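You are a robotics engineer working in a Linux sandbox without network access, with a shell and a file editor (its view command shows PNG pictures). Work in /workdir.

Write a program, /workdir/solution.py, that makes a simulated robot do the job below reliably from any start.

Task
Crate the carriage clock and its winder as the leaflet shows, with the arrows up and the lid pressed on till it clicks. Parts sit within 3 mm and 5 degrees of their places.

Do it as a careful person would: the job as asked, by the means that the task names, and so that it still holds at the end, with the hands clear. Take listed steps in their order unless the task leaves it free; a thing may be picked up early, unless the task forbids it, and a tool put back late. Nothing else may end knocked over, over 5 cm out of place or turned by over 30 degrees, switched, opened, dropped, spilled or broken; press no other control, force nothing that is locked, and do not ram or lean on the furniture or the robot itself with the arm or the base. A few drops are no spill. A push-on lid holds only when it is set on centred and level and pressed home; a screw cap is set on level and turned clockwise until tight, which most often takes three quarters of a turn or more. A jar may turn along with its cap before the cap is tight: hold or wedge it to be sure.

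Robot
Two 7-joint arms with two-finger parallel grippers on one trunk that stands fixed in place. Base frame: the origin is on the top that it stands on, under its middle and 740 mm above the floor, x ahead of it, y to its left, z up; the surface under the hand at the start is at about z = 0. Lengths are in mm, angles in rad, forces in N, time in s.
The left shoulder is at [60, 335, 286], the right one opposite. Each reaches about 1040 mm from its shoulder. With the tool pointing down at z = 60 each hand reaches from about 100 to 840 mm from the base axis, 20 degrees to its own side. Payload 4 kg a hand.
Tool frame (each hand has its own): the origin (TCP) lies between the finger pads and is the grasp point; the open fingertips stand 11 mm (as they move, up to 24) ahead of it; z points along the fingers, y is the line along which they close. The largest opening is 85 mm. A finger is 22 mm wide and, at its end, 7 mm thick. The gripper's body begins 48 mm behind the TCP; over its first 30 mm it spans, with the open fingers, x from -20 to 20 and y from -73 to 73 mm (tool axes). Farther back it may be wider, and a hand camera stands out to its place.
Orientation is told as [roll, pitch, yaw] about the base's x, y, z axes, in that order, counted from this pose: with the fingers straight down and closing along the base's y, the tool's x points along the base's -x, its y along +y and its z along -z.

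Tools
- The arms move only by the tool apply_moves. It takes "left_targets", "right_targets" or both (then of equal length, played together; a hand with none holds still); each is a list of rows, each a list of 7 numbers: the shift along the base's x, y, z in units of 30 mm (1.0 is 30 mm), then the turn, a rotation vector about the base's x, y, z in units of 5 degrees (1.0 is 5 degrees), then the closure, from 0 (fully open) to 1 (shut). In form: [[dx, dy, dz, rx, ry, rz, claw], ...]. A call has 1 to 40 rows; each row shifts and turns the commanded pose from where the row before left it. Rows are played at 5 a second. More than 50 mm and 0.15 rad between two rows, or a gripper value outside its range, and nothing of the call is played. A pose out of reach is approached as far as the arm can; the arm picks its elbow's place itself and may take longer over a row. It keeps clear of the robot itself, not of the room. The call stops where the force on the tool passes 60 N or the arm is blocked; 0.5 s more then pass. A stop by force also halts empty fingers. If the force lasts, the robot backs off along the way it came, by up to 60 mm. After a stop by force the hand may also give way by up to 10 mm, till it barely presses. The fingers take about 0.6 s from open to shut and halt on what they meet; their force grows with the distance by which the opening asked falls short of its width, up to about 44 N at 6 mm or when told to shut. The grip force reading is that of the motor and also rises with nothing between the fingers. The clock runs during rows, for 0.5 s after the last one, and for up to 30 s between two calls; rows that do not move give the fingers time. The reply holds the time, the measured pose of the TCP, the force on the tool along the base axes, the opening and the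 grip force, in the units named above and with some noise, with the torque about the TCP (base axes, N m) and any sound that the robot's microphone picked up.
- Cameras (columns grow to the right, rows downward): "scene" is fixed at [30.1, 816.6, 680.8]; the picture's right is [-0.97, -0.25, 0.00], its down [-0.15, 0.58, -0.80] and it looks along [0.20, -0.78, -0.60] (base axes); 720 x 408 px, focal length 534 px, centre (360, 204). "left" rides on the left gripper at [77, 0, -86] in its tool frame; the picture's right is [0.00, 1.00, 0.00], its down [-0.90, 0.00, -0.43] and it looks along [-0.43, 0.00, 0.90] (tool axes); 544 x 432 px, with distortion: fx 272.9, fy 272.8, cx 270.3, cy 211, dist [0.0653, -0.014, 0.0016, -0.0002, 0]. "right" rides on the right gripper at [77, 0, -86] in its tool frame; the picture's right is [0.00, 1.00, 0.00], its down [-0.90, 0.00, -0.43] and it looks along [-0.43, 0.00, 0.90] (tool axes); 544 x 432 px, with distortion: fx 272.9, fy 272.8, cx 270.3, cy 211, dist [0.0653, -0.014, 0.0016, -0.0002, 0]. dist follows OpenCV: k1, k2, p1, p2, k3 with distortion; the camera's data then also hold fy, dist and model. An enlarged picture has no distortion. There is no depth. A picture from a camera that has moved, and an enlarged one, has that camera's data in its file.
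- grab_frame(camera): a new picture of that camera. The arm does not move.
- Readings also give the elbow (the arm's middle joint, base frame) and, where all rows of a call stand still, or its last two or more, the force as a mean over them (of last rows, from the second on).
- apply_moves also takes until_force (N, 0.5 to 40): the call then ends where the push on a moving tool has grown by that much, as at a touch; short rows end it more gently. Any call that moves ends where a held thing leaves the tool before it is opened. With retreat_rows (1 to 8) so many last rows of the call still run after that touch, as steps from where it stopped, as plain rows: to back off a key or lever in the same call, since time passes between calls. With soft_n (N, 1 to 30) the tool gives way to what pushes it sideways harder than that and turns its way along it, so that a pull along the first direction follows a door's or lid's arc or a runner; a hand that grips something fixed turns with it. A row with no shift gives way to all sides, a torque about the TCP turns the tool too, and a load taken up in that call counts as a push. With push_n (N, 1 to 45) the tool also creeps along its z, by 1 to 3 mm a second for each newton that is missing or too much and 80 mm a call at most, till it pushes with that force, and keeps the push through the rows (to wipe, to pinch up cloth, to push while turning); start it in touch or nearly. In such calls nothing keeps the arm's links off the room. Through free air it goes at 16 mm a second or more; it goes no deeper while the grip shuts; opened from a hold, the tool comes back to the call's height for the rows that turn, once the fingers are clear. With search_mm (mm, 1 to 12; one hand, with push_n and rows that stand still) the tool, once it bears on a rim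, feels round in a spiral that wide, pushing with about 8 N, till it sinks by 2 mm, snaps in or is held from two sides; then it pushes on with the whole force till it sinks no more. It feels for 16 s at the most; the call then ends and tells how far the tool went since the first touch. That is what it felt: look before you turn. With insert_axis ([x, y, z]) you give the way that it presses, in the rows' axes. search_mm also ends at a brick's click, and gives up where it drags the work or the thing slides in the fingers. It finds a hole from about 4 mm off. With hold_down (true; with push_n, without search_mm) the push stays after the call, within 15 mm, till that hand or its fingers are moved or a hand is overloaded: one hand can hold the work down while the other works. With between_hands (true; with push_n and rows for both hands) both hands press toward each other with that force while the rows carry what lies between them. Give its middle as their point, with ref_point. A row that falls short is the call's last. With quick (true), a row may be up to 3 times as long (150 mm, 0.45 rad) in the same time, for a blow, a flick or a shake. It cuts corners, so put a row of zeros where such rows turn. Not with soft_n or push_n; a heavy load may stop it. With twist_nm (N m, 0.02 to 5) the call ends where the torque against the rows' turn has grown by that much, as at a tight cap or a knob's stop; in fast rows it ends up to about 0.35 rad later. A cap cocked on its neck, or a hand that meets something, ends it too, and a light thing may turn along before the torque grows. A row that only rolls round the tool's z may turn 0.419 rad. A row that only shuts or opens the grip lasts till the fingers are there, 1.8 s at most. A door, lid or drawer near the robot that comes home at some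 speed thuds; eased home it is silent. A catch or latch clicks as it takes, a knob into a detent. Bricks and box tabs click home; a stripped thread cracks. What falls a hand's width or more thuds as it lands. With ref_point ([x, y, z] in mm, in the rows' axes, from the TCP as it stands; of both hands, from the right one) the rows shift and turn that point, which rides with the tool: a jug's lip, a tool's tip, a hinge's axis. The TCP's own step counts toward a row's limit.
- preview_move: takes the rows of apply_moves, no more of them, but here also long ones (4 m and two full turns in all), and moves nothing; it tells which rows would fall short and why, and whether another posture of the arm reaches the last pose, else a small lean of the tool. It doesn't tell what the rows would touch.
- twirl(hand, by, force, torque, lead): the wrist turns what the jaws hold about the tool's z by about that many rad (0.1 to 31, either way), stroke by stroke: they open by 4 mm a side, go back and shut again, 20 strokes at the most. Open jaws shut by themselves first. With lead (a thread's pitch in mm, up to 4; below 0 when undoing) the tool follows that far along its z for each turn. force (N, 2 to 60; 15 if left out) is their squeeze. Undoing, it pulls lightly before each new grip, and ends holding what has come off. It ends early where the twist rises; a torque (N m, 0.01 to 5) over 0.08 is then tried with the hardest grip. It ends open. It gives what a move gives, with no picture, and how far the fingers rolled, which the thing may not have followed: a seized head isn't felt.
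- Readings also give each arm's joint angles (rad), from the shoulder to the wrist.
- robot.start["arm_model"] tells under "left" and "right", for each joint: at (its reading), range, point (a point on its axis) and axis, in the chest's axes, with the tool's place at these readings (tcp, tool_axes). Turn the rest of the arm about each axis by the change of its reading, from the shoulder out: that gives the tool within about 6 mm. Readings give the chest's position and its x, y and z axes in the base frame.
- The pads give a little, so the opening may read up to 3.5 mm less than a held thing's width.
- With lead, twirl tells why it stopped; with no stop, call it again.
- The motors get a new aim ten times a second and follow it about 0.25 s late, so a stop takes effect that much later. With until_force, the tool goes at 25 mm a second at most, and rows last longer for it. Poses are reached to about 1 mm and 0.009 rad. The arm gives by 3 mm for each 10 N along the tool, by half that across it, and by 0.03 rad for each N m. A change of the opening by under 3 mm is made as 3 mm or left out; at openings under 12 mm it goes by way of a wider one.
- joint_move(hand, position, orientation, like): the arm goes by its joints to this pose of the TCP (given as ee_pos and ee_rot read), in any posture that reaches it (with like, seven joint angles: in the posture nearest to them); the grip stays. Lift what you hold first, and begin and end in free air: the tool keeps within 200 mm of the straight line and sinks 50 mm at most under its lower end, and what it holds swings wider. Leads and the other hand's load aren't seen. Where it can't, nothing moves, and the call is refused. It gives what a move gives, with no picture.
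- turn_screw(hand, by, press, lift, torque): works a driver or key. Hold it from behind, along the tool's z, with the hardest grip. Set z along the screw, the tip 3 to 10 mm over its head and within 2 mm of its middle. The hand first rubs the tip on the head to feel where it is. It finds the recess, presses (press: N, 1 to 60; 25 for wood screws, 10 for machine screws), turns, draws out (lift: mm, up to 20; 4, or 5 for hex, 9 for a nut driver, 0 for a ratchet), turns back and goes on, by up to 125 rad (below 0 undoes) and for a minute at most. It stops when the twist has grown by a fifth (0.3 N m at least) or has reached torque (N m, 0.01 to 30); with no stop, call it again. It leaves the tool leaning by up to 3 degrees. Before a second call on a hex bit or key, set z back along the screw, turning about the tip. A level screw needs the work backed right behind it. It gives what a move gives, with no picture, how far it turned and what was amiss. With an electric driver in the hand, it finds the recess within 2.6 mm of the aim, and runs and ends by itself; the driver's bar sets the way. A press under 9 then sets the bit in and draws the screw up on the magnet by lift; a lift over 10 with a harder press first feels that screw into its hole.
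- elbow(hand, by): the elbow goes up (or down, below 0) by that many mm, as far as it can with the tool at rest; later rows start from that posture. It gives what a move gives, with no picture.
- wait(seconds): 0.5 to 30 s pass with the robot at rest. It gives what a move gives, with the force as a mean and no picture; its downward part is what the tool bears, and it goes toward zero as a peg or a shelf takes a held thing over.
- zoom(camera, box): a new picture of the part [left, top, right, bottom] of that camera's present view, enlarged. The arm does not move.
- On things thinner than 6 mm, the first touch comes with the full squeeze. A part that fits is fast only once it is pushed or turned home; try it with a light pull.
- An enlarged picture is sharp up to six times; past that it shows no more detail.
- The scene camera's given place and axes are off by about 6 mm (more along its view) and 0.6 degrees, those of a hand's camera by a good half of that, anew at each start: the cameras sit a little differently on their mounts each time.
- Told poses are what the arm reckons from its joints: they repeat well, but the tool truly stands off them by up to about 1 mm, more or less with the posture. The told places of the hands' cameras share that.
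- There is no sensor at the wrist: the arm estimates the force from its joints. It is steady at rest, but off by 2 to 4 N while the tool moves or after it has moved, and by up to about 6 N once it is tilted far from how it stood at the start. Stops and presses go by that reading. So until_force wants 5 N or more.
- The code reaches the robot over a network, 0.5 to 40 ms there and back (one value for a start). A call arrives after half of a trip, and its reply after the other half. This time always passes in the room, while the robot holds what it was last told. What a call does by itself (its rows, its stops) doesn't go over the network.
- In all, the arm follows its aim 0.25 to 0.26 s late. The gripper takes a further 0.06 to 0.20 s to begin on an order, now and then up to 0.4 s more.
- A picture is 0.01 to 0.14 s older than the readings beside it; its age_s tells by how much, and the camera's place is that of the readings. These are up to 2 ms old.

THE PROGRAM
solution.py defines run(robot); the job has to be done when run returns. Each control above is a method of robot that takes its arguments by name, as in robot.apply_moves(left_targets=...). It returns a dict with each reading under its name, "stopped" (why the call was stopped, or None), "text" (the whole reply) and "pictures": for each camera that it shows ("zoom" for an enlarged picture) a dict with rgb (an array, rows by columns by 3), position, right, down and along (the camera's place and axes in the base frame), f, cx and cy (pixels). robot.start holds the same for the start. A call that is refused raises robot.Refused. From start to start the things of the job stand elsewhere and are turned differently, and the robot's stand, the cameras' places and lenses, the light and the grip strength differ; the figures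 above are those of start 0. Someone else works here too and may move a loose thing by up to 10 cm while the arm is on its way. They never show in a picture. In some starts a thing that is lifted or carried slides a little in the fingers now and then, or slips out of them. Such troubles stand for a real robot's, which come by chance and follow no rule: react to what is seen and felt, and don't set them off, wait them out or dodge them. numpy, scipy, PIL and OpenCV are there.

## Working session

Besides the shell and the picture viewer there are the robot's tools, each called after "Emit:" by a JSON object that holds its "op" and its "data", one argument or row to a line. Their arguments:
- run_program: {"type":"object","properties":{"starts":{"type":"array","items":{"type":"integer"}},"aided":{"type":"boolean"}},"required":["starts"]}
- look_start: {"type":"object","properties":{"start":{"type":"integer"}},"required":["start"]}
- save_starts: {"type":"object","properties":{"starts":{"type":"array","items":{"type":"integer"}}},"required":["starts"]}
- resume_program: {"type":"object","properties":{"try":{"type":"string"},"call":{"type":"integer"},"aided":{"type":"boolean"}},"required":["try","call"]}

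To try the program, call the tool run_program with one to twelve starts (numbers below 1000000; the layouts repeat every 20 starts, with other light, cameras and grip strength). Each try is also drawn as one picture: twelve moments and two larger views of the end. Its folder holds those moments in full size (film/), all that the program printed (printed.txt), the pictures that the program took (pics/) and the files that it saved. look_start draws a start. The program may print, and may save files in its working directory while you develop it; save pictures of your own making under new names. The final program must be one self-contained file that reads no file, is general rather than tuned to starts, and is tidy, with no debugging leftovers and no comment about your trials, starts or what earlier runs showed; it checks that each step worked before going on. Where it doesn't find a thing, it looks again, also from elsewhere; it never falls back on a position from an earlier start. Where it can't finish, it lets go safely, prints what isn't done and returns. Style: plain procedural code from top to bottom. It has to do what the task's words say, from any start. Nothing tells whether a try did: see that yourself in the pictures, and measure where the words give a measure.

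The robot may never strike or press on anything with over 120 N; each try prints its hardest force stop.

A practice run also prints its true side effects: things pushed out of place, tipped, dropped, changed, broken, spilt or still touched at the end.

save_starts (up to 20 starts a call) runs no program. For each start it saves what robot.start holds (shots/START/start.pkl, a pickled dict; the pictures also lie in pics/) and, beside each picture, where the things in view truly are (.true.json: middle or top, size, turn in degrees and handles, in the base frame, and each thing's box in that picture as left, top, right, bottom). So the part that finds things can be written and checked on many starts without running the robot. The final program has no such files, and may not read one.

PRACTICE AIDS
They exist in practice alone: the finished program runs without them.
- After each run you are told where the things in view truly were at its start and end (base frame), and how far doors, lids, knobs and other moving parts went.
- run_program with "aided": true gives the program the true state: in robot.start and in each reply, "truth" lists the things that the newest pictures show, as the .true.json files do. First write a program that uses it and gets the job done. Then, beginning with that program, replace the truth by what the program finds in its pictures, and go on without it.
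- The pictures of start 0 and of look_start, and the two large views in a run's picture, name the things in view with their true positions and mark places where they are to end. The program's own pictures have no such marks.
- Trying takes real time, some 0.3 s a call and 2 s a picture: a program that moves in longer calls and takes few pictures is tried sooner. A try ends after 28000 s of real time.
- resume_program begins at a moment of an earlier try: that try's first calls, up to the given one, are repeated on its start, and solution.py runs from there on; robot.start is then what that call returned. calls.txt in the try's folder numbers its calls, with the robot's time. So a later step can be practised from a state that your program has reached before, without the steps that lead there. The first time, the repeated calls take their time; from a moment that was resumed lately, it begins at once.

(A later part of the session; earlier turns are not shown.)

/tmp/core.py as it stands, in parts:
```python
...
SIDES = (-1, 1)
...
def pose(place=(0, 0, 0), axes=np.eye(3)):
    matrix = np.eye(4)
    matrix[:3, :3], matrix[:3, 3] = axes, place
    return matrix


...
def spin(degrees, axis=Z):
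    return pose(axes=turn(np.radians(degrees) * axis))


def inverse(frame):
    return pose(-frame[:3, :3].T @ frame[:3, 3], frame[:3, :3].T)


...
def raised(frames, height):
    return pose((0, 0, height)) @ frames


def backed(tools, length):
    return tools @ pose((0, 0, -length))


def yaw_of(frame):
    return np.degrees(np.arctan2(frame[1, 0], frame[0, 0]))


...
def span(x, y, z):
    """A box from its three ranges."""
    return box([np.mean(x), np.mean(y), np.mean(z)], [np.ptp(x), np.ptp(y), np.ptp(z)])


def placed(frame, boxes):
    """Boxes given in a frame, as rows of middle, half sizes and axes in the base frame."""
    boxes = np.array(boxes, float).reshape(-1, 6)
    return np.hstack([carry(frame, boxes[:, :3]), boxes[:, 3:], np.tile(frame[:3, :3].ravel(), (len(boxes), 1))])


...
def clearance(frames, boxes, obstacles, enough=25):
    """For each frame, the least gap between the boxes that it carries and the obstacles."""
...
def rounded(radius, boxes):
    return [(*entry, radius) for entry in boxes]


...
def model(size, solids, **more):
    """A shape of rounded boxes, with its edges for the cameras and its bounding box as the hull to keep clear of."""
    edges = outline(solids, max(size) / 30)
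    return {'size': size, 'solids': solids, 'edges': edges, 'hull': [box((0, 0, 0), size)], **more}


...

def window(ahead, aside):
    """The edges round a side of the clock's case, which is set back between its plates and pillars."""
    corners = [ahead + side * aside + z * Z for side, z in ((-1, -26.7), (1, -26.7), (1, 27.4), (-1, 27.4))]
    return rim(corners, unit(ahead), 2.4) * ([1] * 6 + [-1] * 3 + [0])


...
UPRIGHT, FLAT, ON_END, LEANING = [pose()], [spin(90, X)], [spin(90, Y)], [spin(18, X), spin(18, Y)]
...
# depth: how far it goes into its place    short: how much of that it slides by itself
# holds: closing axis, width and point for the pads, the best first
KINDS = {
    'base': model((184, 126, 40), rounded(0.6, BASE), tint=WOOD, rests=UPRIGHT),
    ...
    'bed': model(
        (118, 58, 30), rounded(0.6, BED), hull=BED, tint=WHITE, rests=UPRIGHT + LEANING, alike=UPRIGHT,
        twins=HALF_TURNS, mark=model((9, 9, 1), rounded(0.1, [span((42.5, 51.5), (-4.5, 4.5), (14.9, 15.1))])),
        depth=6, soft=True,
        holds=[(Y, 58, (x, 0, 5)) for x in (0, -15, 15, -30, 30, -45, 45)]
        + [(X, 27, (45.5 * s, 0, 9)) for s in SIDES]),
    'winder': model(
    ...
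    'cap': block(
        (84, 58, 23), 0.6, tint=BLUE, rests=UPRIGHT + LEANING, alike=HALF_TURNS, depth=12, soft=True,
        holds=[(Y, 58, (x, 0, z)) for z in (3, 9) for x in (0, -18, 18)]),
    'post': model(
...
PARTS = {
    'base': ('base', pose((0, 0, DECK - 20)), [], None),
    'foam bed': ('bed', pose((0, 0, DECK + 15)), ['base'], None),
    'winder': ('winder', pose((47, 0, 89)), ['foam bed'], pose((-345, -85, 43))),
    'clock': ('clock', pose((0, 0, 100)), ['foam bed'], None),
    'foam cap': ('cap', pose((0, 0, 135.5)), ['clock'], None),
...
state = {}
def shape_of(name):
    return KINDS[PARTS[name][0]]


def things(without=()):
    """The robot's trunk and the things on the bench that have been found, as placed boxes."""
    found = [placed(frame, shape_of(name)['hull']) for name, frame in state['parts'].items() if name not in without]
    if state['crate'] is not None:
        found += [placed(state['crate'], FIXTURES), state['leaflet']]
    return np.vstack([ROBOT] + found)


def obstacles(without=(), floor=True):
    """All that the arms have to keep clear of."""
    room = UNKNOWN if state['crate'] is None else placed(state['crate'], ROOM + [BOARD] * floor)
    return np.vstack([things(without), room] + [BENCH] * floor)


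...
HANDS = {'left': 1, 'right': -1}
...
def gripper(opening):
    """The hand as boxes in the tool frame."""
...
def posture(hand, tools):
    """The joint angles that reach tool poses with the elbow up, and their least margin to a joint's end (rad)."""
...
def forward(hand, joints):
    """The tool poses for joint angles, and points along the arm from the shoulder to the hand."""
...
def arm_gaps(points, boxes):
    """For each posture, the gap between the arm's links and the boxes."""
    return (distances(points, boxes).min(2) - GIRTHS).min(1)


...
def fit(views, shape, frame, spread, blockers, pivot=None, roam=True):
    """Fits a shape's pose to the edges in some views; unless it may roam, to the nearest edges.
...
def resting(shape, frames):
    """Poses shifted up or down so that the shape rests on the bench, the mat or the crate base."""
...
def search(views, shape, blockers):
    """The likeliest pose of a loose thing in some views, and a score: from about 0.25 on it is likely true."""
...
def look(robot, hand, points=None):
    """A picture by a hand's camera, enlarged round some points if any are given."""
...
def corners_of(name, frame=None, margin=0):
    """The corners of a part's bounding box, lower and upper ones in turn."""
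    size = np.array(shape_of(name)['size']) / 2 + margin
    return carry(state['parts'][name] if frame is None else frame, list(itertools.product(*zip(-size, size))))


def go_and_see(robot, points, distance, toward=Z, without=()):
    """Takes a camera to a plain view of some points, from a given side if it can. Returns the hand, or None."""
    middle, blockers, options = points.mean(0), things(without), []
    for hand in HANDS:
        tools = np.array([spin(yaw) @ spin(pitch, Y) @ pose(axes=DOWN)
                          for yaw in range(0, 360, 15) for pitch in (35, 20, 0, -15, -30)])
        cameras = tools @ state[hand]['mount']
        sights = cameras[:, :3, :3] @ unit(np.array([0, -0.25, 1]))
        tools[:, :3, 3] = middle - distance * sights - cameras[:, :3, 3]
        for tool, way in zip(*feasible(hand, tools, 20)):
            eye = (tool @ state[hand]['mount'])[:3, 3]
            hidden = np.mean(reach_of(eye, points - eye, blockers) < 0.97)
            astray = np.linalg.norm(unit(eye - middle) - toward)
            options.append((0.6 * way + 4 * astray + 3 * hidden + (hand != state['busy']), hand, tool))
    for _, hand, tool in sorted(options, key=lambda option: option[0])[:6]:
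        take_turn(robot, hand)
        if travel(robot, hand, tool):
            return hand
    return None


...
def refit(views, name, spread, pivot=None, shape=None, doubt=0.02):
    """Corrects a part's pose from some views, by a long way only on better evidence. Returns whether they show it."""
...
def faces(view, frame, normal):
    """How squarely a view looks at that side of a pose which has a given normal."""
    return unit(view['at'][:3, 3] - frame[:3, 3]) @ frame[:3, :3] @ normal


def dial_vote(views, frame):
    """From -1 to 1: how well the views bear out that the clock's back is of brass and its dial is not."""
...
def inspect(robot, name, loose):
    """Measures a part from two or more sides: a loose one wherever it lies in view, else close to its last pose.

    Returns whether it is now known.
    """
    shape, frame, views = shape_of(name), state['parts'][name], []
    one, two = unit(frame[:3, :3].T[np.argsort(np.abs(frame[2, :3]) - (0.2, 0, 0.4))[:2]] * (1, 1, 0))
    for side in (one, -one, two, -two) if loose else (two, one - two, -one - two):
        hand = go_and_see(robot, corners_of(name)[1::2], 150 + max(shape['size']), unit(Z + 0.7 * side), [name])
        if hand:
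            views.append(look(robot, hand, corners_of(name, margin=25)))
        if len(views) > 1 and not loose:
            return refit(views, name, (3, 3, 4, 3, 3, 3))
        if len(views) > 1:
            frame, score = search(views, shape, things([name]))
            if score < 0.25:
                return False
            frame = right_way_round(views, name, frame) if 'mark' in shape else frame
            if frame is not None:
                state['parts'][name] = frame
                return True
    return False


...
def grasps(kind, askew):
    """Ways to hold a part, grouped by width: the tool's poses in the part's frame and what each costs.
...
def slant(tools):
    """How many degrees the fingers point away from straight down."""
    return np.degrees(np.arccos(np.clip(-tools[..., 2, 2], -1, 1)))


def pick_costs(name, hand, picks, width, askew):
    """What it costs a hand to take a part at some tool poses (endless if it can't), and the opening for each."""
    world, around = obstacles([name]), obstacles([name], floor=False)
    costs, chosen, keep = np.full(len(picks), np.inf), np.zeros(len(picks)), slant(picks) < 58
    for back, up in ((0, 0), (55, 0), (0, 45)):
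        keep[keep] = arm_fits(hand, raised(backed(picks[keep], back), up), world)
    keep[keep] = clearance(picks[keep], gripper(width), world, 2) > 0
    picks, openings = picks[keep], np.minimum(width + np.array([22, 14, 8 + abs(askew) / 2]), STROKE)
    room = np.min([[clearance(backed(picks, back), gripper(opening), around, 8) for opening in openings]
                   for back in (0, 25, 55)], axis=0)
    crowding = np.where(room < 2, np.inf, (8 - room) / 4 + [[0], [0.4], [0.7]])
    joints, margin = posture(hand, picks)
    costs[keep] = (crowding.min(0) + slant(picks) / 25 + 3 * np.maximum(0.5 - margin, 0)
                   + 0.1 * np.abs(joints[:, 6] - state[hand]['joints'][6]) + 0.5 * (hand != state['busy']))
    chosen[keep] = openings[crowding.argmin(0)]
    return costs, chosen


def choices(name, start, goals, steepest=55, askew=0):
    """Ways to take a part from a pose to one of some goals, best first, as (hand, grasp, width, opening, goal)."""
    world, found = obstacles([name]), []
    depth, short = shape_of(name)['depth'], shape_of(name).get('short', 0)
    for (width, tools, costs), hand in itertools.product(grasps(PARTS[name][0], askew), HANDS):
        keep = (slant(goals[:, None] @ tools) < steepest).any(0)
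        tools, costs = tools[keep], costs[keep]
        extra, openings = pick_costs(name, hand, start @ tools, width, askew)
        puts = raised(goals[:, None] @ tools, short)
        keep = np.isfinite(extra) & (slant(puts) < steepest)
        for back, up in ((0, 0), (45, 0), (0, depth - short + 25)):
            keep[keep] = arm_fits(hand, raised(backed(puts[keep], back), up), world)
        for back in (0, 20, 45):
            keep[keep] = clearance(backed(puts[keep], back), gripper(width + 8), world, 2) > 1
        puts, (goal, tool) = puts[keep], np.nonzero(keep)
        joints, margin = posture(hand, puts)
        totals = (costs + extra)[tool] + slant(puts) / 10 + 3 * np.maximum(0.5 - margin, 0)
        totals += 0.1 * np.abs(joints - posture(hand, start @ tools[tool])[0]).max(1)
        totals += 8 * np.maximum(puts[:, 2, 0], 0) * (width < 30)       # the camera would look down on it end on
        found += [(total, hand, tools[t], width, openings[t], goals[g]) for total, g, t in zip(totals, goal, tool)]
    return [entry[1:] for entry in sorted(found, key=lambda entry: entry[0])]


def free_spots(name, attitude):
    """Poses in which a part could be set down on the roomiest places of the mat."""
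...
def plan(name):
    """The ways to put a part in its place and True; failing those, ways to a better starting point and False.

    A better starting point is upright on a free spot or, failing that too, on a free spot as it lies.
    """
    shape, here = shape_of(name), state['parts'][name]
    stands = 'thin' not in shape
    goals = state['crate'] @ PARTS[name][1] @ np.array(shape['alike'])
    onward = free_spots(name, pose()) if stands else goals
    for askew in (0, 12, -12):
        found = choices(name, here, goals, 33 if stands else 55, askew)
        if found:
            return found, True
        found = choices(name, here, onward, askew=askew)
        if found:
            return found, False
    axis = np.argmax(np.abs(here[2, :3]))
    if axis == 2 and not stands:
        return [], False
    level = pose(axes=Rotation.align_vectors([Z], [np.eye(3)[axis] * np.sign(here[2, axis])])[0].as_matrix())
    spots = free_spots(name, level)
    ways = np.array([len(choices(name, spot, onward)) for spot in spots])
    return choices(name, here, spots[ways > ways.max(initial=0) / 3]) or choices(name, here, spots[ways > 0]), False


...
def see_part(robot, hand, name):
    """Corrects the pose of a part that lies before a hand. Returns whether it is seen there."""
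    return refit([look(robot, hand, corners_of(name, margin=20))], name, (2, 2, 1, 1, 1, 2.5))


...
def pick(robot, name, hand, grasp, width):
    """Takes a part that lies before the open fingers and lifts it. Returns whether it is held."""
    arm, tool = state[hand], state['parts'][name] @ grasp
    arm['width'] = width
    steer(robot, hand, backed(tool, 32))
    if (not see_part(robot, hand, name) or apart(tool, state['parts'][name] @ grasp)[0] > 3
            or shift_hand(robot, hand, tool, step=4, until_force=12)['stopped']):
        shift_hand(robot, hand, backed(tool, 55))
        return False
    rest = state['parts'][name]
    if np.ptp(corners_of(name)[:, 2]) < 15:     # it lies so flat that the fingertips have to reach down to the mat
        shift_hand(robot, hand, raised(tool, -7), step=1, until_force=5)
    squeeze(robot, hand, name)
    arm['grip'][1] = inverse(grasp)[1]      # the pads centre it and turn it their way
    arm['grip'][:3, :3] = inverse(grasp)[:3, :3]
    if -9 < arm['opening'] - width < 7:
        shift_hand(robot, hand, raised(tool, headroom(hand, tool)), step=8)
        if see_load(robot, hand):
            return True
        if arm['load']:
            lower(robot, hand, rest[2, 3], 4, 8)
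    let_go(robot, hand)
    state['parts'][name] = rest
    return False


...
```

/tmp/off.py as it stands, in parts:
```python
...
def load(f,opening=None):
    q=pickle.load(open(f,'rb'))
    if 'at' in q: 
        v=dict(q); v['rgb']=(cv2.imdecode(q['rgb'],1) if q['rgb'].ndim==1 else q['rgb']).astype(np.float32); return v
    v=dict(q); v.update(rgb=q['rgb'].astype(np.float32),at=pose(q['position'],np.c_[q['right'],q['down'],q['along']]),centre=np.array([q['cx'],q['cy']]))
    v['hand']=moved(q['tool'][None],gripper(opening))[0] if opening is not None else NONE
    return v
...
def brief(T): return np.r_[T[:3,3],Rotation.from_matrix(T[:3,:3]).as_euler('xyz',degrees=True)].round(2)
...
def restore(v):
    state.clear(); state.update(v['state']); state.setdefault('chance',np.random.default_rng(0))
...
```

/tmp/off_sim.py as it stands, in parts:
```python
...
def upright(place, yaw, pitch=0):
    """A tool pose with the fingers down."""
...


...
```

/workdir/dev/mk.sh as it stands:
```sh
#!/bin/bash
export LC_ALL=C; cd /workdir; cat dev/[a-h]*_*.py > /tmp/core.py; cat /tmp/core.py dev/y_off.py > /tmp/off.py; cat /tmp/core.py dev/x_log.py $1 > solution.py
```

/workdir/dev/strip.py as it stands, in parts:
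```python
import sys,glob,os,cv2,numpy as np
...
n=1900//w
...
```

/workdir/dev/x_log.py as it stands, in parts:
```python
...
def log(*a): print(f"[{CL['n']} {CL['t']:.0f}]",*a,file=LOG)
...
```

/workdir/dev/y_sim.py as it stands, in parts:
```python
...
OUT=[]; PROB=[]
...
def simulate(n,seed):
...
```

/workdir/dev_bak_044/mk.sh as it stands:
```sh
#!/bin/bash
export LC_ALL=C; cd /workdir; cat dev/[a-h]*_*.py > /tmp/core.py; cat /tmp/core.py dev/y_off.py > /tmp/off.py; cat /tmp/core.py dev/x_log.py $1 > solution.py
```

```bash
cd /workdir; tail -32 runs/035_start48/log.txt | sed 's/  */ /g' | cut -c1-150 | head -32; echo; grep -n -A12 "plan left panel" runs/039_start137/log.txt | head -0; python3 dev/strip.py runs/050_start217 375 450 dev/s217.png; python3 dev/strip.py runs/050_start226 85 170 dev/s226.png; python3 - <<'E'
import cv2,numpy as np
ims=[]
for k in ('s217','s226'):
    im=cv2.imread(f'/workdir/dev/{k}.png'); bar=np.zeros((22,im.shape[1],3),np.uint8); cv2.putText(bar,k,(3,17),0,0.6,(255,255,255),1); ims+=[bar,im]
cv2.imwrite('/workdir/dev/catC.png',np.vstack(ims))
E
```

```text
[441 584] joint l [-358.3 -183.7 317. ] F [0.8, 2.2, 0.8] o 12.8 
[442 584] search (134, 5, 94) v[148] 0.00 [-338.6 -548.02 11.56 85.14 4.03 -176.82] 
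[443 590] joint l [-383. 104.5 317.6] F [-1.2, 2.1, -1.0] o 12.8 
[444 590] search (134, 5, 94) v[149] 0.00 [-392.62 82.97 17.6 90.84 1.24 -89.74] 
[445 592] joint l [-462.7 -40.8 317.3] F [-0.3, 1.5, -0.4] o 12.8 
[446 592] search (134, 5, 94) v[150] 0.00 [-625.34 7.04 14.5 98.82 -2.29 -148.71] 
[447 597] joint l [-139.1 15.1 272.5] F [0.1, 1.5, 1.2] o 12.8 
[448 601] joint l [ 217.3 -340.2 179.6] F [0.0, 0.0, 1.4] o 12.8 
[450 606] joint l [ 209.4 -403. 196.3] F [-0.3, 0.9, -1.2] o 12.8 
[451 606] search (134, 5, 94) v[151, 152] 0.00 [ 259.25 -473.31 7.79 102.48 -0.2 179.74] 
[451 606] inspect -> False 1.1s
[452 610] joint l [140.9 47.1 317.5] F [0.1, 1.5, -0.5] o 12.8 
[453 610] search (134, 5, 94) v[153] 0.00 [151.83 197.3 24.41 99.22 0.35 0.16] 
[454 612] joint l [ 201.4 -108.3 317.5] F [-0.3, 1.9, 2.0] o 12.8 
[455 612] search (134, 5, 94) v[154] 0.00 [ 298.02 -464.97 4.55 91.36 1.51 -178.78] 
[456 615] joint l [-28.8 -6.5 317.5] F [-1.2, 1.9, -1.1] o 12.8 
[457 615] search (134, 5, 94) v[155] 0.00 [203.74 193. 35.99 102.63 -8.03 -2.19] 
[458 618] joint l [352.2 -48.2 317.3] F [0.3, 0.4, 0.6] o 12.8 
[459 618] search (134, 5, 94) v[156] 0.00 [595.64 -12.24 15.46 88.59 10.85 -68.27] 
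[460 621] joint l [ 162.5 -156.5 335.1] F [-0.1, 0.4, 0.3] o 12.8 
[461 621] search (134, 5, 94) v[157] 0.00 [ 241.8 -466.68 9.31 97.04 1.47 -178.61] 
[462 623] joint l [ -58.7 -105.5 334.7] F [-1.1, -0.2, 0.4] o 12.8 
[463 623] search (134, 5, 94) v[158] 0.00 [ -76.21 -586.99 9.37 98.35 0.93 177.36] 
[464 626] joint l [-267.1 -78.6 317.2] F [-2.1, 0.6, -0.3] o 12.8 
[465 626] search (134, 5, 94) v[159] 0.00 [-631.27 12.6 8.8 84.43 -1.42 -151.52] 
[466 629] joint l [-263.7 -157.4 334.2] F [-0.3, 2.1, -0.7] o 12.8 
[467 629] search (134, 5, 94) v[160] 0.00 [-524.96 -473.15 5.01 93.79 0.68 -179.14] 
[468 632] joint l [-282.2 102. 316.7] F [-1.6, 1.1, -2.5] o 12.8 
[469 632] search (134, 5, 94) v[161] 0.00 [-615.65 14.74 17.39 93.48 -9.68 31.45] 
[470 634] joint l [-374.7 7.4 317.5] F [-2.0, 1.4, -2.7] o 12.8 
[471 634] search (134, 5, 94) v[162] 0.00 [-627.45 6.29 12.98 96.23 -3.65 -154.8 ] 
[472 638] joint l [-472.5 -191.3 277.9] F [0.6, 0.8, -0.3] o 12.8 
```

View /workdir/dev/catC.png

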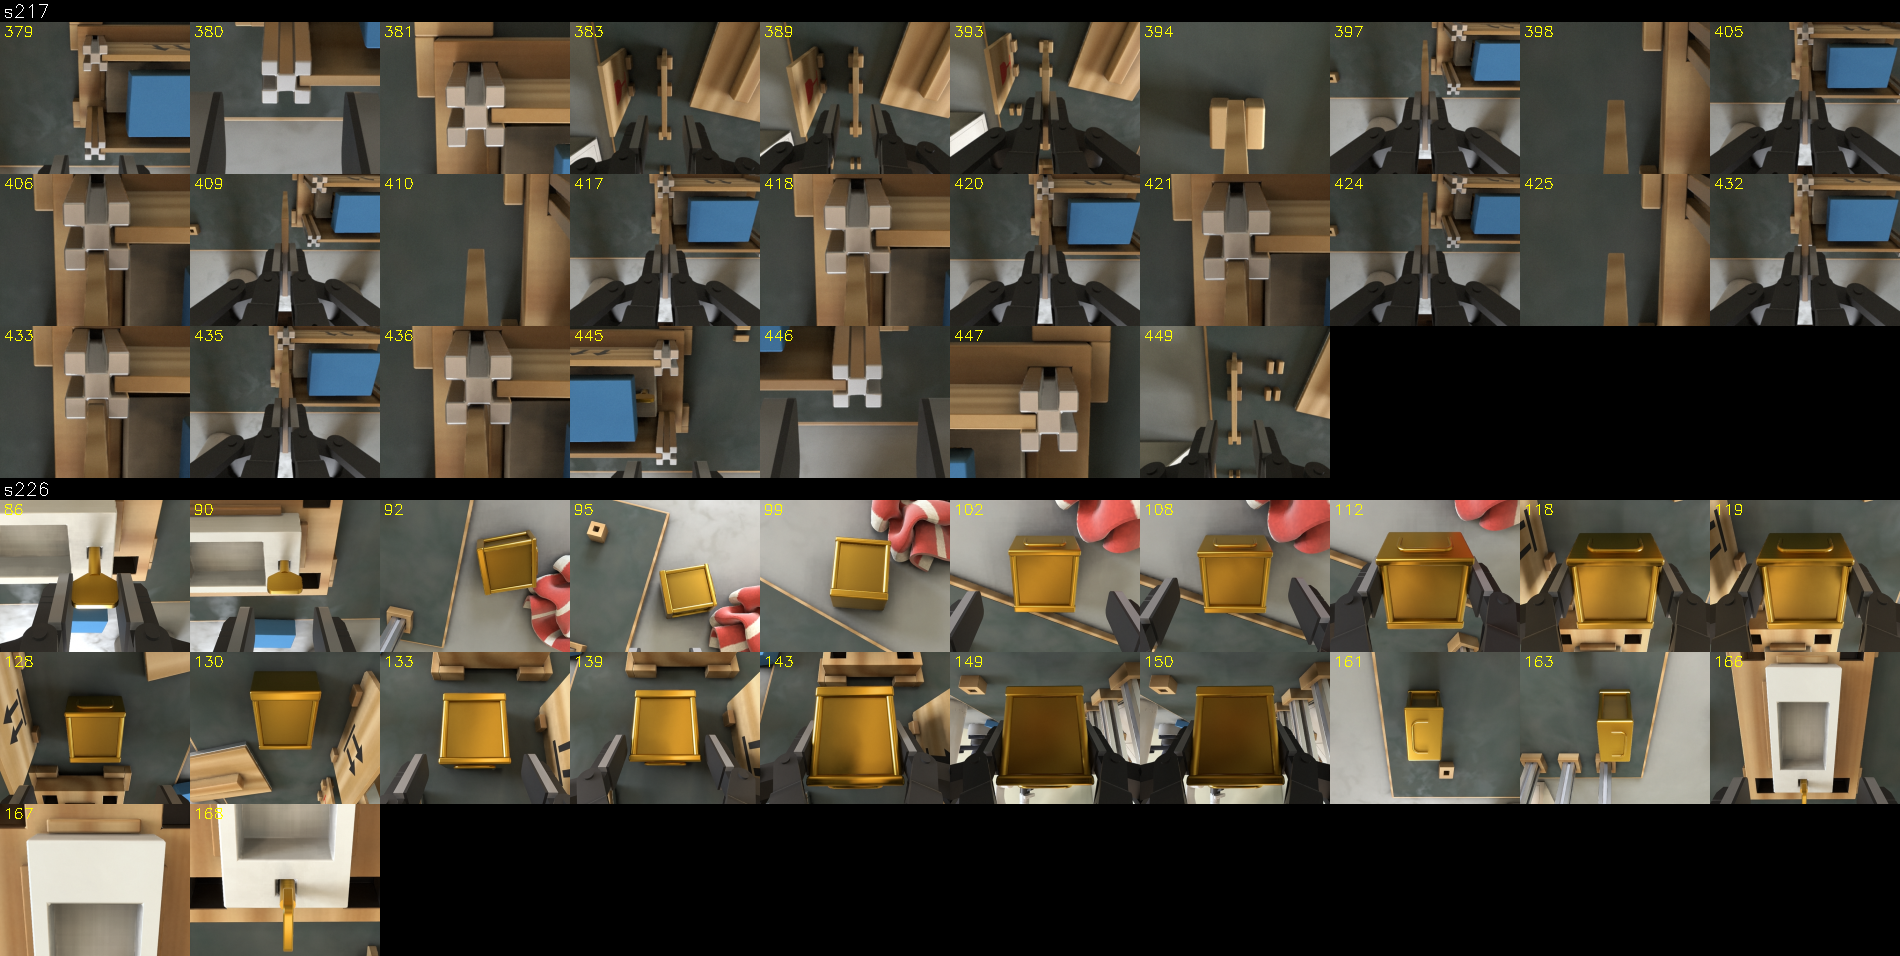

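```bash
cd /workdir; rm -f dev/*.png; cp -r dev dev_bak_050; cp solution.py /workdir/dev_bak_050/final_050.txt; grep -n "def plan\|def choices\|def pick_costs\|def right_way_round\|def inspect\|def search\|def see_part\|def pick(\|def resting\|^KINDS\|^UPRIGHT" dev/*.py; cat dev/y_fake.py | cut -c1-200; python3 - <<'E'
import json
print(json.load(open('/workdir/runs/050_start227/pics/'+sorted(__import__('os').listdir('/workdir/runs/050_start227/pics'))[100])))
E
```

```text
dev/c_parts.py:75:UPRIGHT, FLAT, ON_END, LEANING = [pose()], [spin(90, X)], [spin(90, Y)], [spin(18, X), spin(18, Y)]
dev/c_parts.py:104:KINDS = {
dev/ef_find.py:52:def resting(shape, frames):
dev/ef_find.py:80:def search(views, shape, blockers):
dev/f_look.py:172:def right_way_round(views, name, frame):
dev/f_look.py:185:def inspect(robot, name, loose):
dev/g_plan.py:33:def pick_costs(name, hand, picks, width, askew):
dev/g_plan.py:51:def choices(name, start, goals, steepest=55, askew=0):
dev/g_plan.py:87:def plan(name):
dev/h_work.py:9:def see_part(robot, hand, name):
dev/h_work.py:84:def pick(robot, name, hand, grasp, width):
dev/y_sim.py:31:def plan(name):
# kinematic stand-in for the robot, for smoke tests
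class Fake:
    class Refused(Exception): pass
    def __init__(s,n):
        s.start=pickle.load(open(f'/workdir/shots/{n}/start.pkl','rb')); T=[]
        for c in ('scene','left','right'): T+=json.load(open(f'/workdir/shots/{n}/pics/000_{c}.true.json'))['things']
        s.start['truth']=T; s.r={k:v for k,v in s.start.items()}; s.r.update(stopped=None,text=''); s.t=0; s.n=0
    def put(s,h,T):
        s.r[h+'_ee_pos']=T[:3,3].tolist(); s.r[h+'_ee_rot']=Rotation.from_matrix(T[:3,:3]@DOWN).as_euler('xyz').tolist(); s.r[h+'_joint angles']=posture(h,T[None])[0][0].tolist(); s.n+=1; s.r['t']=rou
    def joint_move(s,hand,position,like,orientation):
        s.t+=0.8+np.abs(np.array(like)-s.r[hand+'_joint angles']).max()/0.49
        return s.put(hand,pose(position,Rotation.from_euler('xyz',orientation).as_matrix()@DOWN))
    def apply_moves(s,**kw):
        h='left' if 'left_targets' in kw else 'right'; T=pose(s.r[h+'_ee_pos'],Rotation.from_euler('xyz',s.r[h+'_ee_rot']).as_matrix()@DOWN)
        for row in kw[h+'_targets']: T=pose(T[:3,3]+30*np.array(row[:3]),turn(np.radians(5*np.array(row[3:6])))@T[:3,:3]); s.t+=.2
        s.t+=.5; s.r[h+'_opening']=85*(1-row[6]); return s.put(h,T)
    def zoom(s,camera,box): return dict(pictures=dict(zoom=s.start['pictures'][camera]))
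{'position': [154.7, 125.8, 142.4], 'right': [0.9674, -0.0548, 0.2473], 'down': [-0.2006, -0.762, 0.6157], 'along': [0.1547, -0.6452, -0.7481], 'f': 446.8, 'cx': 267.7, 'cy': 148.2, 'age_s': 0.084}
```

```bash
cd /workdir; python3 - <<'E'
import re
def sub(f,a,b):
    p='/workdir/dev/'+f; s=open(p).read(); assert s.count(a)==1,(f,a,s.count(a)); open(p,'w').write(s.replace(a,b))
sub('c_parts.py','''def window(ahead, aside):''','''def opening(x, y, z):
    """The rim of an opening in a part's upper or lower face."""
    return model((np.ptp(x), np.ptp(y), 1), rounded(0.1, [span(x, y, (z - 0.1, z + 0.1))]))


def window(ahead, aside):''')
s=open('/workdir/dev/c_parts.py').read().replace('def opening(','def mouth_of(');open('/workdir/dev/c_parts.py','w').write(s)
sub('c_parts.py','''UPRIGHT, FLAT, ON_END, LEANING = [pose()], [spin(90, X)], [spin(90, Y)], [spin(18, X), spin(18, Y)]
HALF_TURNS = [pose(), spin(180)]''','''UPRIGHT, FLAT, ON_END, LEANING = [pose()], [spin(90, X)], [spin(90, Y)], [spin(18, X), spin(18, Y)]
HALF_TURNS, OVER = [pose(), spin(180)], spin(180, X)''')
sub('c_parts.py','''# holds: closing axis, width and point for the pads, the best first
''','''# hollow: tells its top from its bottom    holds: closing axis, width and point for the pads, the best first
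''')
sub('c_parts.py','''rests=UPRIGHT + LEANING, alike=UPRIGHT,
        twins=HALF_TURNS, mark=model((9, 9, 1), rounded(0.1, [span((42.5, 51.5), (-4.5, 4.5), (14.9, 15.1))])),
        depth=6, soft=True,
        holds=[(Y, 58, (x, 0, 5)) for x in (0, -15, 15, -30, 30, -45, 45)]
        + [(X, 27, (45.5 * s, 0, 9)) for s in SIDES]),''','''rests=UPRIGHT + LEANING + ON_END + [OVER],
        alike=UPRIGHT, twins=HALF_TURNS, mark=mouth_of((42.5, 51.5), (-4.5, 4.5), 15),
        hollow=mouth_of((-32, 32), (-21, 21), 15), depth=6, soft=True,
        holds=[(Y, 58, (x, 0, 5)) for x in (0, -15, 15, -30, 30, -45, 45)]
        + [(X, 27, (45.5 * s, 0, 9)) for s in SIDES] + [(Y, 58, (30 * s, 0, -5)) for s in SIDES]),''')
sub('c_parts.py','''rests=UPRIGHT + LEANING, alike=HALF_TURNS, depth=12, soft=True,
        holds=[(Y, 58, (x, 0, z)) for z in (3, 9) for x in (0, -18, 18)]),''','''rests=UPRIGHT + LEANING + ON_END, alike=HALF_TURNS,
        hollow=mouth_of((-32, 32), (-21, 21), -11.5), depth=12, soft=True,
        holds=[(Y, 58, (x, 0, z)) for z in (3, 9, -6) for x in (0, -18, 18)]),''')
sub('b_geom.py','''def yaw_of(frame):''','''def levelled(frame):
    """A pose tipped the shortest way to have one of its axes upright."""
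    axis = frame[:3, np.argmax(np.abs(frame[2, :3]))]
    return pose(frame[:3, 3], Rotation.align_vectors([Z], [axis * np.sign(axis[2])])[0].as_matrix() @ frame[:3, :3])


def upside_down(frame):
    return frame[2, 2] < -0.7


def yaw_of(frame):''')
sub('f_look.py','''def right_way_round(views, name, frame):
    """Of the poses in which a part looks nearly alike, the one that the views show; None if they leave doubt."""
    shape, blockers, found = shape_of(name), things([name]), []
    for twin in shape['twins']:
        turned, body, _ = fit(views, shape, frame @ twin, (1.5, 1.5, 1.5, 0.7, 0.7, 0.7), blockers)
        facing = [view for view in views if faces(view, turned, Z) > 0.45]
        _, mark, count = fit(facing, shape['mark'], turned, (0.4, 0.4, 0.4, 0.3, 0.3, 0.3), blockers)
        vote = dial_vote(views, turned) if name == 'clock' else 0
        found.append((body + (mark - 0.55) * min(count / 40, 1) + 0.3 * vote, turned))
''','''def evidence(views, mark, frame, blockers):
    """Above zero if the views that face a mark on a part's top or bottom show it, below zero if they don't."""
    facing = [view for view in views if faces(view, frame, np.sign(mark['solids'][0][2]) * Z) > 0.45]
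    _, support, count = fit(facing, mark, frame, (0.4, 0.4, 0.4, 0.3, 0.3, 0.3), blockers)
    return (support - 0.55) * min(count / 40, 1)


def right_way_round(views, name, frame):
    """Of the poses in which a part looks nearly alike, the one that the views show; None if they leave doubt."""
    shape, blockers, found = shape_of(name), things([name]), []
    if 'hollow' in shape:
        frame = max((frame, frame @ OVER), key=lambda side: evidence(views, shape['hollow'], side, blockers))
    if 'mark' not in shape or upside_down(frame):
        return frame
    for twin in shape['twins']:
        turned, body, _ = fit(views, shape, frame @ twin, (1.5, 1.5, 1.5, 0.7, 0.7, 0.7), blockers)
        vote = dial_vote(views, turned) if name == 'clock' else 0
        found.append((body + evidence(views, shape['mark'], turned, blockers) + 0.3 * vote, turned))
''')
sub('f_look.py','''            frame = right_way_round(views, name, frame) if 'mark' in shape else frame
            if frame is not None:
                state['parts'][name] = frame
                return True''','''            frame = right_way_round(views, name, frame)
            if frame is not None:
                state['parts'][name] = settled(name, frame)
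                return True''')
sub('f_look.py','''def go_and_see(''','''def lies_flat(name, frame):
    """Whether a part lies so low that only upright fingers get hold of it, with their tips on the ground."""
    return np.ptp(corners_of(name, frame)[:, 2]) < 18


def settled(name, frame):
    """A measured pose, laid level on the ground if the part lies flat: the cameras hardly show its tilt then."""
    return resting(shape_of(name), levelled(frame)[None])[0] if lies_flat(name, frame) else frame


def go_and_see(''')
sub('g_plan.py','''np.zeros(len(picks)), slant(picks) < 58
''','''np.zeros(len(picks)), np.ones(len(picks), bool)
''')
sub('g_plan.py','''    for (width, tools, costs), hand in itertools.product(grasps(PARTS[name][0], askew), HANDS):
        keep = (slant(goals[:, None] @ tools) < steepest).any(0)
''','''    reaching, steepest = (5, 95) if lies_flat(name, start) else (58, steepest)
    for (width, tools, costs), hand in itertools.product(grasps(PARTS[name][0], askew), HANDS):
        keep = (slant(start @ tools) < reaching) & (slant(goals[:, None] @ tools) < steepest).any(0)
''')
s=open('/workdir/dev/g_plan.py').read(); i=s.index('def plan(name):')
s=s[:i]+'''def plan(name):
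    """The ways to put a part in its place and True; failing those, ways to a better starting point and False.

    A better starting point is a free spot with the part upright, or on end if it is upside down. Failing that
    too, it is a free spot with the part as it lies.
    """
    shape, here = shape_of(name), state['parts'][name]
    stands = 'thin' not in shape and not lies_flat(name, here)
    # What lies flat goes in from a level hand, turned as the arm allows, and is turned right afterwards.
    turns = [spin(yaw) for yaw in range(0, 360, 15)] if lies_flat(name, here) else shape['alike']
    goals = state['crate'] @ PARTS[name][1] @ np.array(turns)
    attitudes = [spin(90 * s, Y) for s in SIDES] if upside_down(here) else UPRIGHT
    onward = np.concatenate([free_spots(name, attitude) for attitude in attitudes]) if stands else goals
    for askew in (0, 12, -12):
        found = choices(name, here, goals, 33 if stands else 55, askew)
        if found:
            return found, True
        found = choices(name, here, onward, askew=askew)
        if found:
            return found, False
    if 'thin' in shape:
        return [], False
    spots = free_spots(name, pose(axes=levelled(here)[:3, :3]))
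    ways = np.array([len(choices(name, spot, onward)) for spot in spots])
    return choices(name, here, spots[ways > ways.max(initial=0) / 3]) or choices(name, here, spots[ways > 0]), False
'''+s[i:][s[i:].index('spots[ways > 0]), False\n')+len('spots[ways > 0]), False\n'):]
open('/workdir/dev/g_plan.py','w').write(s)
sub('h_work.py','''    return refit([look(robot, hand, corners_of(name, margin=20))], name, (2, 2, 1, 1, 1, 2.5))
''','''    seen = refit([look(robot, hand, corners_of(name, margin=20))], name, (2, 2, 1, 1, 1, 2.5))
    state['parts'][name] = settled(name, state['parts'][name])
    return seen
''')
sub('h_work.py','''    if np.ptp(corners_of(name)[:, 2]) < 15:     # it lies so flat that the fingertips have to reach down to the mat
''','''    if lies_flat(name, rest):
''')
E
bash dev/mk.sh; awk 'length>120' /tmp/core.py; tail -5 dev/g_plan.py | cut -c1-100
cat > /tmp/h1.py <<'E'
exec(open('/tmp/off.py').read())
import re,os
from multiprocessing import Pool
def job(d):
    out=[]
    for l in open(d+'/log.txt'):
        m=re.search(r'search \((84, 58, 23|118, 58, 30)\) v\[(\d+), (\d+)\] ([\d.]+)',l)
        if not m or float(m[4])<0.25: continue
        name='foam cap' if m[1][0]=='8' else 'foam bed'
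        V=[load(f'{d}/v{int(i):03d}.pkl') for i in (m[2],m[3])]; restore(V[-1]); sh=shape_of(name); B=things([name])
        F,sc=search(V,sh,B); e=[evidence(V,sh['hollow'],s,B) for s in (F,F@OVER)]
        G=right_way_round(V,name,F)
        out.append(f"{name[5:]} {sc:.2f}/{m[4]} z{F[2,2]:+.1f} e {e[0]:+.2f} {e[1]:+.2f} -> {'None' if G is None else round(G[2,2],1)}")
    return os.path.basename(d)+' | '.join(['']+out)
for r in Pool(os.cpu_count()).imap(job,sorted(sum([glob.glob(f'/workdir/runs/{k}_start*') for k in ('039','041','048')],[]))): print(r,flush=True)
E
nproc; time OMP_NUM_THREADS=1 python3 /tmp/h1.py
```

```text
    if 'thin' in shape:
        return [], False
    spots = free_spots(name, pose(axes=levelled(here)[:3, :3]))
    ways = np.array([len(choices(name, spot, onward)) for spot in spots])
    return choices(name, here, spots[ways > ways.max(initial=0) / 3]) or choices(name, here, spots[w
2
039_start120 | bed 0.82/0.81 z+1.0 e +0.17 -0.00 -> 1.0 | cap 0.83/0.83 z+1.0 e -0.00 -0.55 -> 1.0
039_start121 | bed 1.03/1.04 z+1.0 e +0.45 -0.00 -> 1.0 | cap 0.94/0.94 z+1.0 e -0.00 -0.55 -> 1.0
039_start123 | bed 1.08/1.08 z+1.0 e +0.45 -0.00 -> 1.0 | cap 0.85/0.84 z+1.0 e -0.00 -0.55 -> 1.0
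039_start124 | bed 0.88/0.87 z+1.0 e +0.42 -0.00 -> 1.0 | cap 0.87/0.87 z+1.0 e -0.00 -0.55 -> 1.0
039_start125 | bed 1.06/1.06 z+1.0 e +0.45 -0.00 -> 1.0 | cap 0.85/0.85 z+1.0 e -0.00 -0.55 -> 1.0
039_start130 | bed 1.06/1.06 z+1.0 e +0.45 -0.00 -> 1.0 | bed 1.01/1.01 z+1.0 e +0.45 -0.00 -> 1.0 | cap 0.96/0.96 z+1.0 e -0.00 -0.55 -> 1.0
039_start133 | bed 1.06/1.06 z+1.0 e +0.45 -0.00 -> 1.0 | cap 0.87/0.88 z+0.9 e -0.00 -0.55 -> 0.9
039_start134 | bed 0.85/0.94 z-1.0 e -0.00 +0.37 -> 1.0 | cap 0.87/0.87 z+1.0 e -0.00 -0.55 -> 1.0
039_start135 | bed 1.04/1.04 z+1.0 e +0.43 -0.00 -> 1.0 | cap 0.69/0.68 z+1.0 e -0.00 -0.55 -> 1.0
039_start137 | bed 1.09/1.09 z+1.0 e +0.45 -0.00 -> 1.0 | cap 0.96/0.95 z+0.9 e -0.00 -0.55 -> 0.9
041_start142 | bed 1.03/1.02 z+1.0 e +0.45 -0.00 -> 1.0 | cap 0.87/0.87 z+1.0 e -0.00 -0.55 -> 1.0
041_start143 | bed 1.06/1.06 z+1.0 e +0.45 -0.00 -> 1.0 | cap 0.90/0.90 z+1.0 e -0.00 -0.55 -> 1.0
041_start146 | bed 1.06/1.05 z+1.0 e +0.45 -0.00 -> 1.0 | cap 0.97/0.97 z+1.0 e -0.00 -0.55 -> 1.0
041_start147 | bed 1.04/1.04 z+1.0 e +0.37 -0.00 -> 1.0 | cap 0.91/0.93 z+0.9 e -0.00 -0.55 -> 0.9
041_start148 | bed 0.98/0.99 z+1.0 e +0.45 -0.00 -> 1.0 | cap 0.87/0.91 z+1.0 e -0.00 -0.55 -> 1.0
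041_start149 | bed 1.02/1.03 z+1.0 e +0.42 -0.00 -> 1.0 | cap 0.89/0.89 z+1.0 e -0.00 -0.55 -> 1.0
041_start151 | bed 0.99/0.99 z+1.0 e +0.45 -0.00 -> 1.0 | cap 0.87/0.87 z+1.0 e -0.00 -0.55 -> 1.0
041_start152 | bed 0.93/0.94 z+1.0 e +0.37 -0.00 -> 1.0 | cap 0.72/0.74 z+1.0 e -0.00 -0.55 -> 1.0
041_start156 | bed 1.07/1.07 z+1.0 e +0.45 -0.00 -> 1.0 | cap 0.95/0.95 z+1.0 e -0.00 -0.55 -> 1.0
041_start157 | bed 1.07/1.07 z+1.0 e +0.45 -0.00 -> 1.0 | cap 0.94/0.94 z+0.9 e -0.00 -0.55 -> 0.9
041_start158 | bed 0.90/0.90 z+1.0 e +0.30 -0.00 -> 1.0 | cap 0.95/0.95 z+1.0 e -0.00 -0.55 -> 1.0
041_start159 | bed 1.04/1.04 z+1.0 e +0.45 -0.00 -> 1.0 | cap 0.70/0.69 z+1.0 e -0.00 -0.55 -> 1.0
048_start180 | bed 1.04/1.04 z+1.0 e +0.44 -0.00 -> 1.0 | bed 1.05/1.05 z+1.0 e +0.45 -0.00 -> 1.0 | cap 0.87/0.88 z+1.0 e -0.00 -0.55 -> 1.0
048_start181 | bed 1.05/1.05 z+1.0 e +0.45 -0.00 -> 1.0 | cap 0.91/0.90 z+1.0 e -0.00 -0.55 -> 1.0
048_start183 | bed 1.04/1.05 z+1.0 e +0.45 -0.00 -> 1.0 | cap 0.89/0.89 z+1.0 e -0.00 -0.55 -> 1.0
048_start185 | bed 1.04/1.04 z+1.0 e +0.43 -0.00 -> 1.0 | cap 0.93/0.93 z+1.0 e -0.00 -0.55 -> 1.0
048_start186 | bed 1.07/1.07 z+1.0 e +0.45 -0.00 -> 1.0 | cap 0.96/0.96 z+1.0 e -0.00 -0.55 -> 1.0
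048_start191 | bed 1.06/1.07 z+1.0 e +0.45 -0.00 -> 1.0 | cap 0.87/0.87 z+1.0 e -0.00 -0.55 -> 1.0
048_start192 | bed 1.03/1.02 z+1.0 e +0.45 -0.00 -> 1.0 | cap 0.87/0.87 z+1.0 e -0.00 -0.55 -> 1.0
048_start193 | bed 0.93/0.93 z+1.0 e +0.43 -0.00 -> 1.0 | cap 0.80/0.81 z+0.9 e -0.00 -0.55 -> 0.9
048_start194 | bed 1.06/1.06 z+1.0 e +0.45 -0.00 -> 1.0 | cap 0.90/0.90 z+1.0 e -0.00 -0.55 -> 1.0
048_start196 | bed 1.07/1.07 z+1.0 e +0.45 -0.00 -> 1.0 | cap 0.92/0.92 z+1.0 e -0.00 -0.55 -> 1.0
048_start198 | bed 1.05/1.05 z+1.0 e +0.45 -0.00 -> 1.0 | cap 0.98/0.98 z+1.0 e -0.00 -0.55 -> 1.0
048_start199 | bed 0.88/0.88 z+1.0 e +0.40 -0.00 -> 1.0 | cap 0.85/0.84 z+1.0 e -0.00 -0.55 -> 1.0
real	1m25.249s
user	2m32.171s
sys	0m15.224s
```

```bash
cd /workdir; python3 - <<'E'
def sub(f,a,b):
    p='/workdir/dev/'+f; s=open(p).read(); assert s.count(a)==1,(f,a,s.count(a)); open(p,'w').write(s.replace(a,b))
sub('f_look.py','''def evidence(views, mark, frame, blockers):
    """Above zero if the views that face a mark on a part's top or bottom show it, below zero if they don't."""''','''def evidence(views, mark, frame, blockers, needed):
    """By how much the views that face a mark on a part's top or bottom confirm more of it than is needed."""''')
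sub('f_look.py','''    return (support - 0.55) * min(count / 40, 1)''','''    return (support - needed) * min(count / 40, 1)''')
sub('f_look.py','''side, blockers))''','''side, blockers, 0.35))''')
sub('f_look.py','''turned, blockers) + 0.3 * vote''','''turned, blockers, 0.55) + 0.3 * vote''')
E
bash dev/mk.sh; awk 'length>120' /tmp/core.py
cat > /tmp/h2.py <<'E'
src=open('/workdir/dev/y_sim.py').read().split("if __name__=='__main__':")[0]
exec(src)
MODE=sys.argv[3]
_inst=install
def install(R,name):
    rng=state['chance']
    if name=={'w':'winder','c':'foam cap','b':'foam bed'}[MODE]:
        sh=shape_of(name)
        for _ in range(200):
            if MODE=='w': w=rng.uniform(0,1); xy=np.array([-345+w*240,-85+w*85])+rng.normal(0,25,2); A=spin(90,X)
            else:
                w=rng.uniform(0,.7); xy=(1-w)*(inverse(state['crate'])@state['parts'][name])[:2,3]+rng.normal(0,25,2); A=OVER
            F=resting(sh,(state['crate']@pose((*xy,0))@spin(rng.uniform(0,360))@A)[None])
            if clearance(F,placed(pose(),sh['hull']),things([name]))[0]>3 and F[0,2,3]<32: break
        state['parts'][name]=F[0]; OUT.append('@'+str(brief(inverse(state['crate'])@F[0])[[0,1,5]].round().astype(int).tolist()))
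        r=_inst(R,name); OUT.append('OK' if r else 'BAD'); raise StopIteration
    if PARTS[name][3] is None and name!='foam bed' or name in('winder','foam bed'):
        state['parts'][name]=state['crate']@PARTS[name][1]; return True
def job(a):
    try: simulate(*a)
    except StopIteration: pass
    o=[]; [o.append(x) for x in OUT if not o or o[-1]!=x]
    return f"{a} "+' | '.join(o)[:330]
from multiprocessing import Pool
for line in Pool(2).imap(job,[(n,s) for n in eval(sys.argv[1]) for s in eval(sys.argv[2])]): print(line,flush=True)
E
time OMP_NUM_THREADS=1 python3 /tmp/h2.py "range(20)" "[0,1]" w
```

```text
(0, 0) @[-195, -15, 6] | winder:NONE | BAD
(0, 1) @[-137, 5, 15] | winder:NONE | BAD
(1, 0) @[-202, -33, -18] | inder:r n1 w24 o46 0/90 | OK
(1, 1) @[-169, 10, -147] | inder:l n11 w24 o46 0/0 [-160, 0, 168] | inder:r n1 w24 o46 0/90 | OK
(2, 0) @[-295, -73, 33] | winder:NONE | BAD
(2, 1) @[-252, -48, 107] | winder:NONE | BAD
(3, 0) @[-388, -67, -150] | winder:NONE | BAD
(3, 1) @[-302, -42, -50] | winder:NONE | BAD
(4, 0) @[-123, 37, 29] | winder:NONE | BAD
(4, 1) @[-254, 1, 149] | winder:NONE | BAD
(5, 0) @[-185, -23, 103] | winder:NONE | BAD
(5, 1) @[-161, 19, -178] | winder:NONE | BAD
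(6, 0) @[-171, -103, 135] | winder:NONE | BAD
(6, 1) @[-305, -29, 20] | winder:NONE | BAD
(7, 0) @[-188, -39, 81] | winder:NONE | BAD
(7, 1) @[-237, -31, -95] | winder:NONE | BAD
(8, 0) @[-300, -91, -76] | winder:NONE | BAD
(8, 1) @[-138, 38, 126] | winder:NONE | BAD
(9, 0) @[-130, -52, -80] | winder:NONE | BAD
(9, 1) @[-187, -39, 119] | winder:NONE | BAD
(10, 0) @[-134, -23, 54] | winder:NONE | BAD
(10, 1) @[-118, 25, -179] | winder:NONE | BAD
(11, 0) @[-280, -43, 10] | winder:NONE | BAD
(11, 1) @[-308, -44, -102] | winder:NONE | BAD
(12, 0) @[-259, -45, 65] | winder:NONE | BAD
(12, 1) @[-294, -90, 6] | winder:NONE | BAD
(13, 0) @[-214, 12, 94] | winder:NONE | BAD
(13, 1) @[-173, 16, 61] | winder:NONE | BAD
(14, 0) @[-170, -54, -50] | winder:NONE | BAD
(14, 1) @[-165, -45, -107] | winder:NONE | BAD
(15, 0) @[-159, -62, 16] | winder:NONE | BAD
(15, 1) @[-226, -43, -64] | winder:NONE | BAD
(16, 0) @[-193, -11, 125] | winder:NONE | BAD
(16, 1) @[-303, -46, -18] | winder:NONE | BAD
(17, 0) @[-134, -27, 133] | winder:NONE | BAD
(17, 1) @[-235, -26, 141] | winder:NONE | BAD
(18, 0) @[-277, -34, 30] | winder:NONE | BAD
(18, 1) @[-224, -53, -26] | winder:NONE | BAD
(19, 0) @[-219, -39, 22] | winder:NONE | BAD
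(19, 1) @[-157, -1, 6] | winder:NONE | BAD<string>:1491: UserWarning: Gimbal lock detected. Setting third angle to zero since it is not possible to uniquely determine all angles.
<string>:570: UserWarning: Gimbal lock detected. Setting third angle to zero since it is not possible to uniquely determine all angles.
<string>:452: UserWarning: Gimbal lock detected. Setting third angle to zero since it is not possible to uniquely determine all angles.
<string>:1491: UserWarning: Gimbal lock detected. Setting third angle to zero since it is not possible to uniquely determine all angles.
<string>:570: UserWarning: Gimbal lock detected. Setting third angle to zero since it is not possible to uniquely determine all angles.
<string>:452: UserWarning: Gimbal lock detected. Setting third angle to zero since it is not possible to uniquely determine all angles.

real	2m53.835s
user	5m37.858s
sys	0m5.532s
```

```bash
cd /workdir; cat > /tmp/h3.py <<'E'
import warnings; warnings.simplefilter('ignore')
src=open('/workdir/dev/y_sim.py').read().split("if __name__=='__main__':")[0]
exec(src)
def install(R,name):
    state['parts']['foam bed']=state['crate']@PARTS['foam bed'][1]
    world=obstacles(['winder']); out=[]
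    for sl in (90,75,60,45):
      o=''
      for hand in HANDS:
        ax=spin(90-sl,X)[:3,:3]@np.c_[Z,np.cross(Y,Z),Y] if 0 else None
        a=np.radians(sl); ahead=np.array([0,np.sin(a),-np.cos(a)]); xx=np.array([0,np.cos(a),np.sin(a)])
        axes=np.c_[xx,np.cross(ahead,xx),ahead]; g=pose(np.array([0,-8*np.sin(a),16.5])-ahead*14.6,axes)
        P=state['crate']@PARTS['winder'][1]@np.array([spin(y) for y in range(0,360,15)])@g
        ch=np.array(['+']*24)
        ch[np.min([clearance(backed(P,b),gripper(32),world,2) for b in(0,20,45)],0)<=1]='g'
        for b,u in((0,0),(45,0),(0,45)):
            j,m=posture(hand,raised(backed(P,b),u)); ch[(arm_gaps(forward(hand,j)[1],world)<=8)&(ch!='.')]='a'; ch[m<=.15]='.'
        o+=''.join(ch)+' '
      out.append(f'{sl}:'+o)
    print(np.round(state['crate'][:2,3]).astype(int),*out[:3]); raise StopIteration
for n in range(20):
    try: simulate(n,0)
    except StopIteration: pass
E
python3 /tmp/h3.py
```

```text
[285  30] 90:..a...............g..... ......a.................  75:..aa..........aa........ .........aa..........aa.  60:.aaaa........a+aa....... .........aaa........a+aa 
[ 335 -220] 90:a..............aa......a ....+.................a.  75:aa.............aa......a ........................  60:aa............++++.....a ........g+.......++..... 
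[335  80] 90:...............a..g..... ......g..a............a.  75:..aa..........aa........ .........aa..........aaa  60:..a++........a+++....... ........g++a........+a+a 
[335  30] 90:..a............g..g..... ......g..a..............  75:..aa..........a+........ .........aa..........aa.  60:.a+a+........a+++....... ........g++a........++aa 
[335  80] 90:...............a..a..... ......g..a............a.  75:..aa..........aa........ .........aa..........aaa  60:..a++........aa++....... ........g+aa........+a+a 
[285  30] 90:..a...............g..... ......a.................  75:..aa..........aa........ .........aa..........aa.  60:.aaaa........aaaa....... .........aaa........a+aa 
[285 130] 90:..................g..... .........a.............a  75:....a.........a......... .........aa...........aa  60:...a++......aaaa........ a.......aaaa.........aaa 
[335 -20] 90:.a.............a........ ......g..a..............  75:.aa...........aaa....... .........aa.........+a..  60:aaaa..........+++....... ........a++a.......+++a. 
[335  80] 90:...............a..a..... ......g..a............a.  75:..aa..........a+........ .........aa..........aaa  60:..a++........a+++....... ........g++a........+a+a 
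[285 130] 90:..................a..... .........a.............a  75:....a.........a......... .........aa...........aa  60:...a++......aaaa........ a.......aa+a.........aaa 
[335 180] 90:...................g.... .........a.............a  75:....++.........a........ a.......aaa...........aa  60:...++++......a+++....... aa.....+g++...........a+ 
[335 130] 90:...............a..g..... .........a.............a  75:...a+.........aa........ ........aaa...........aa  60:..a+++.......a++a....... a......+g++..........aaa 
[335 -20] 90:.a.............a........ ......g..a..............  75:.aa...........aaa....... .........aa.........+a..  60:aaaa..........+++....... ........a++a.......+++a. 
[335 -20] 90:.a.............a........ ......g..a..............  75:.aa...........aaa....... .........aa.........+a..  60:aaaa..........+++....... ........a++a.......+++a. 
[335 -20] 90:.a.............a........ ......g..a..............  75:.aa...........aaa....... .........aa.........+a..  60:aaaa..........+++....... ........a++a.......+++a. 
[ 335 -320] 90:...............a.......a ....................g...  75:a..............aa......a ........................  60:a..............+++....aa .......+........+....... 
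[335 -20] 90:.a.............a........ ......g..a..............  75:.aa...........aaa....... .........aa.........+a..  60:aaaa..........+++....... ........a++a.......+++a. 
[335  80] 90:...............a..g..... ......g..a............a.  75:..aa..........aa........ .........aa..........aaa  60:..a++........a+++....... ........g++a........+a+a 
[335 180] 90:...................g.... .........a.............a  75:....++.........a........ a.......aaa...........aa  60:...++++......a+++....... aa.....+g++...........a+ 
[285  30] 90:..a...............g..... ......a.................  75:..aa..........aa........ .........aa..........aa.  60:.aaaa........a+aa....... .........aaa........a+aa 
```

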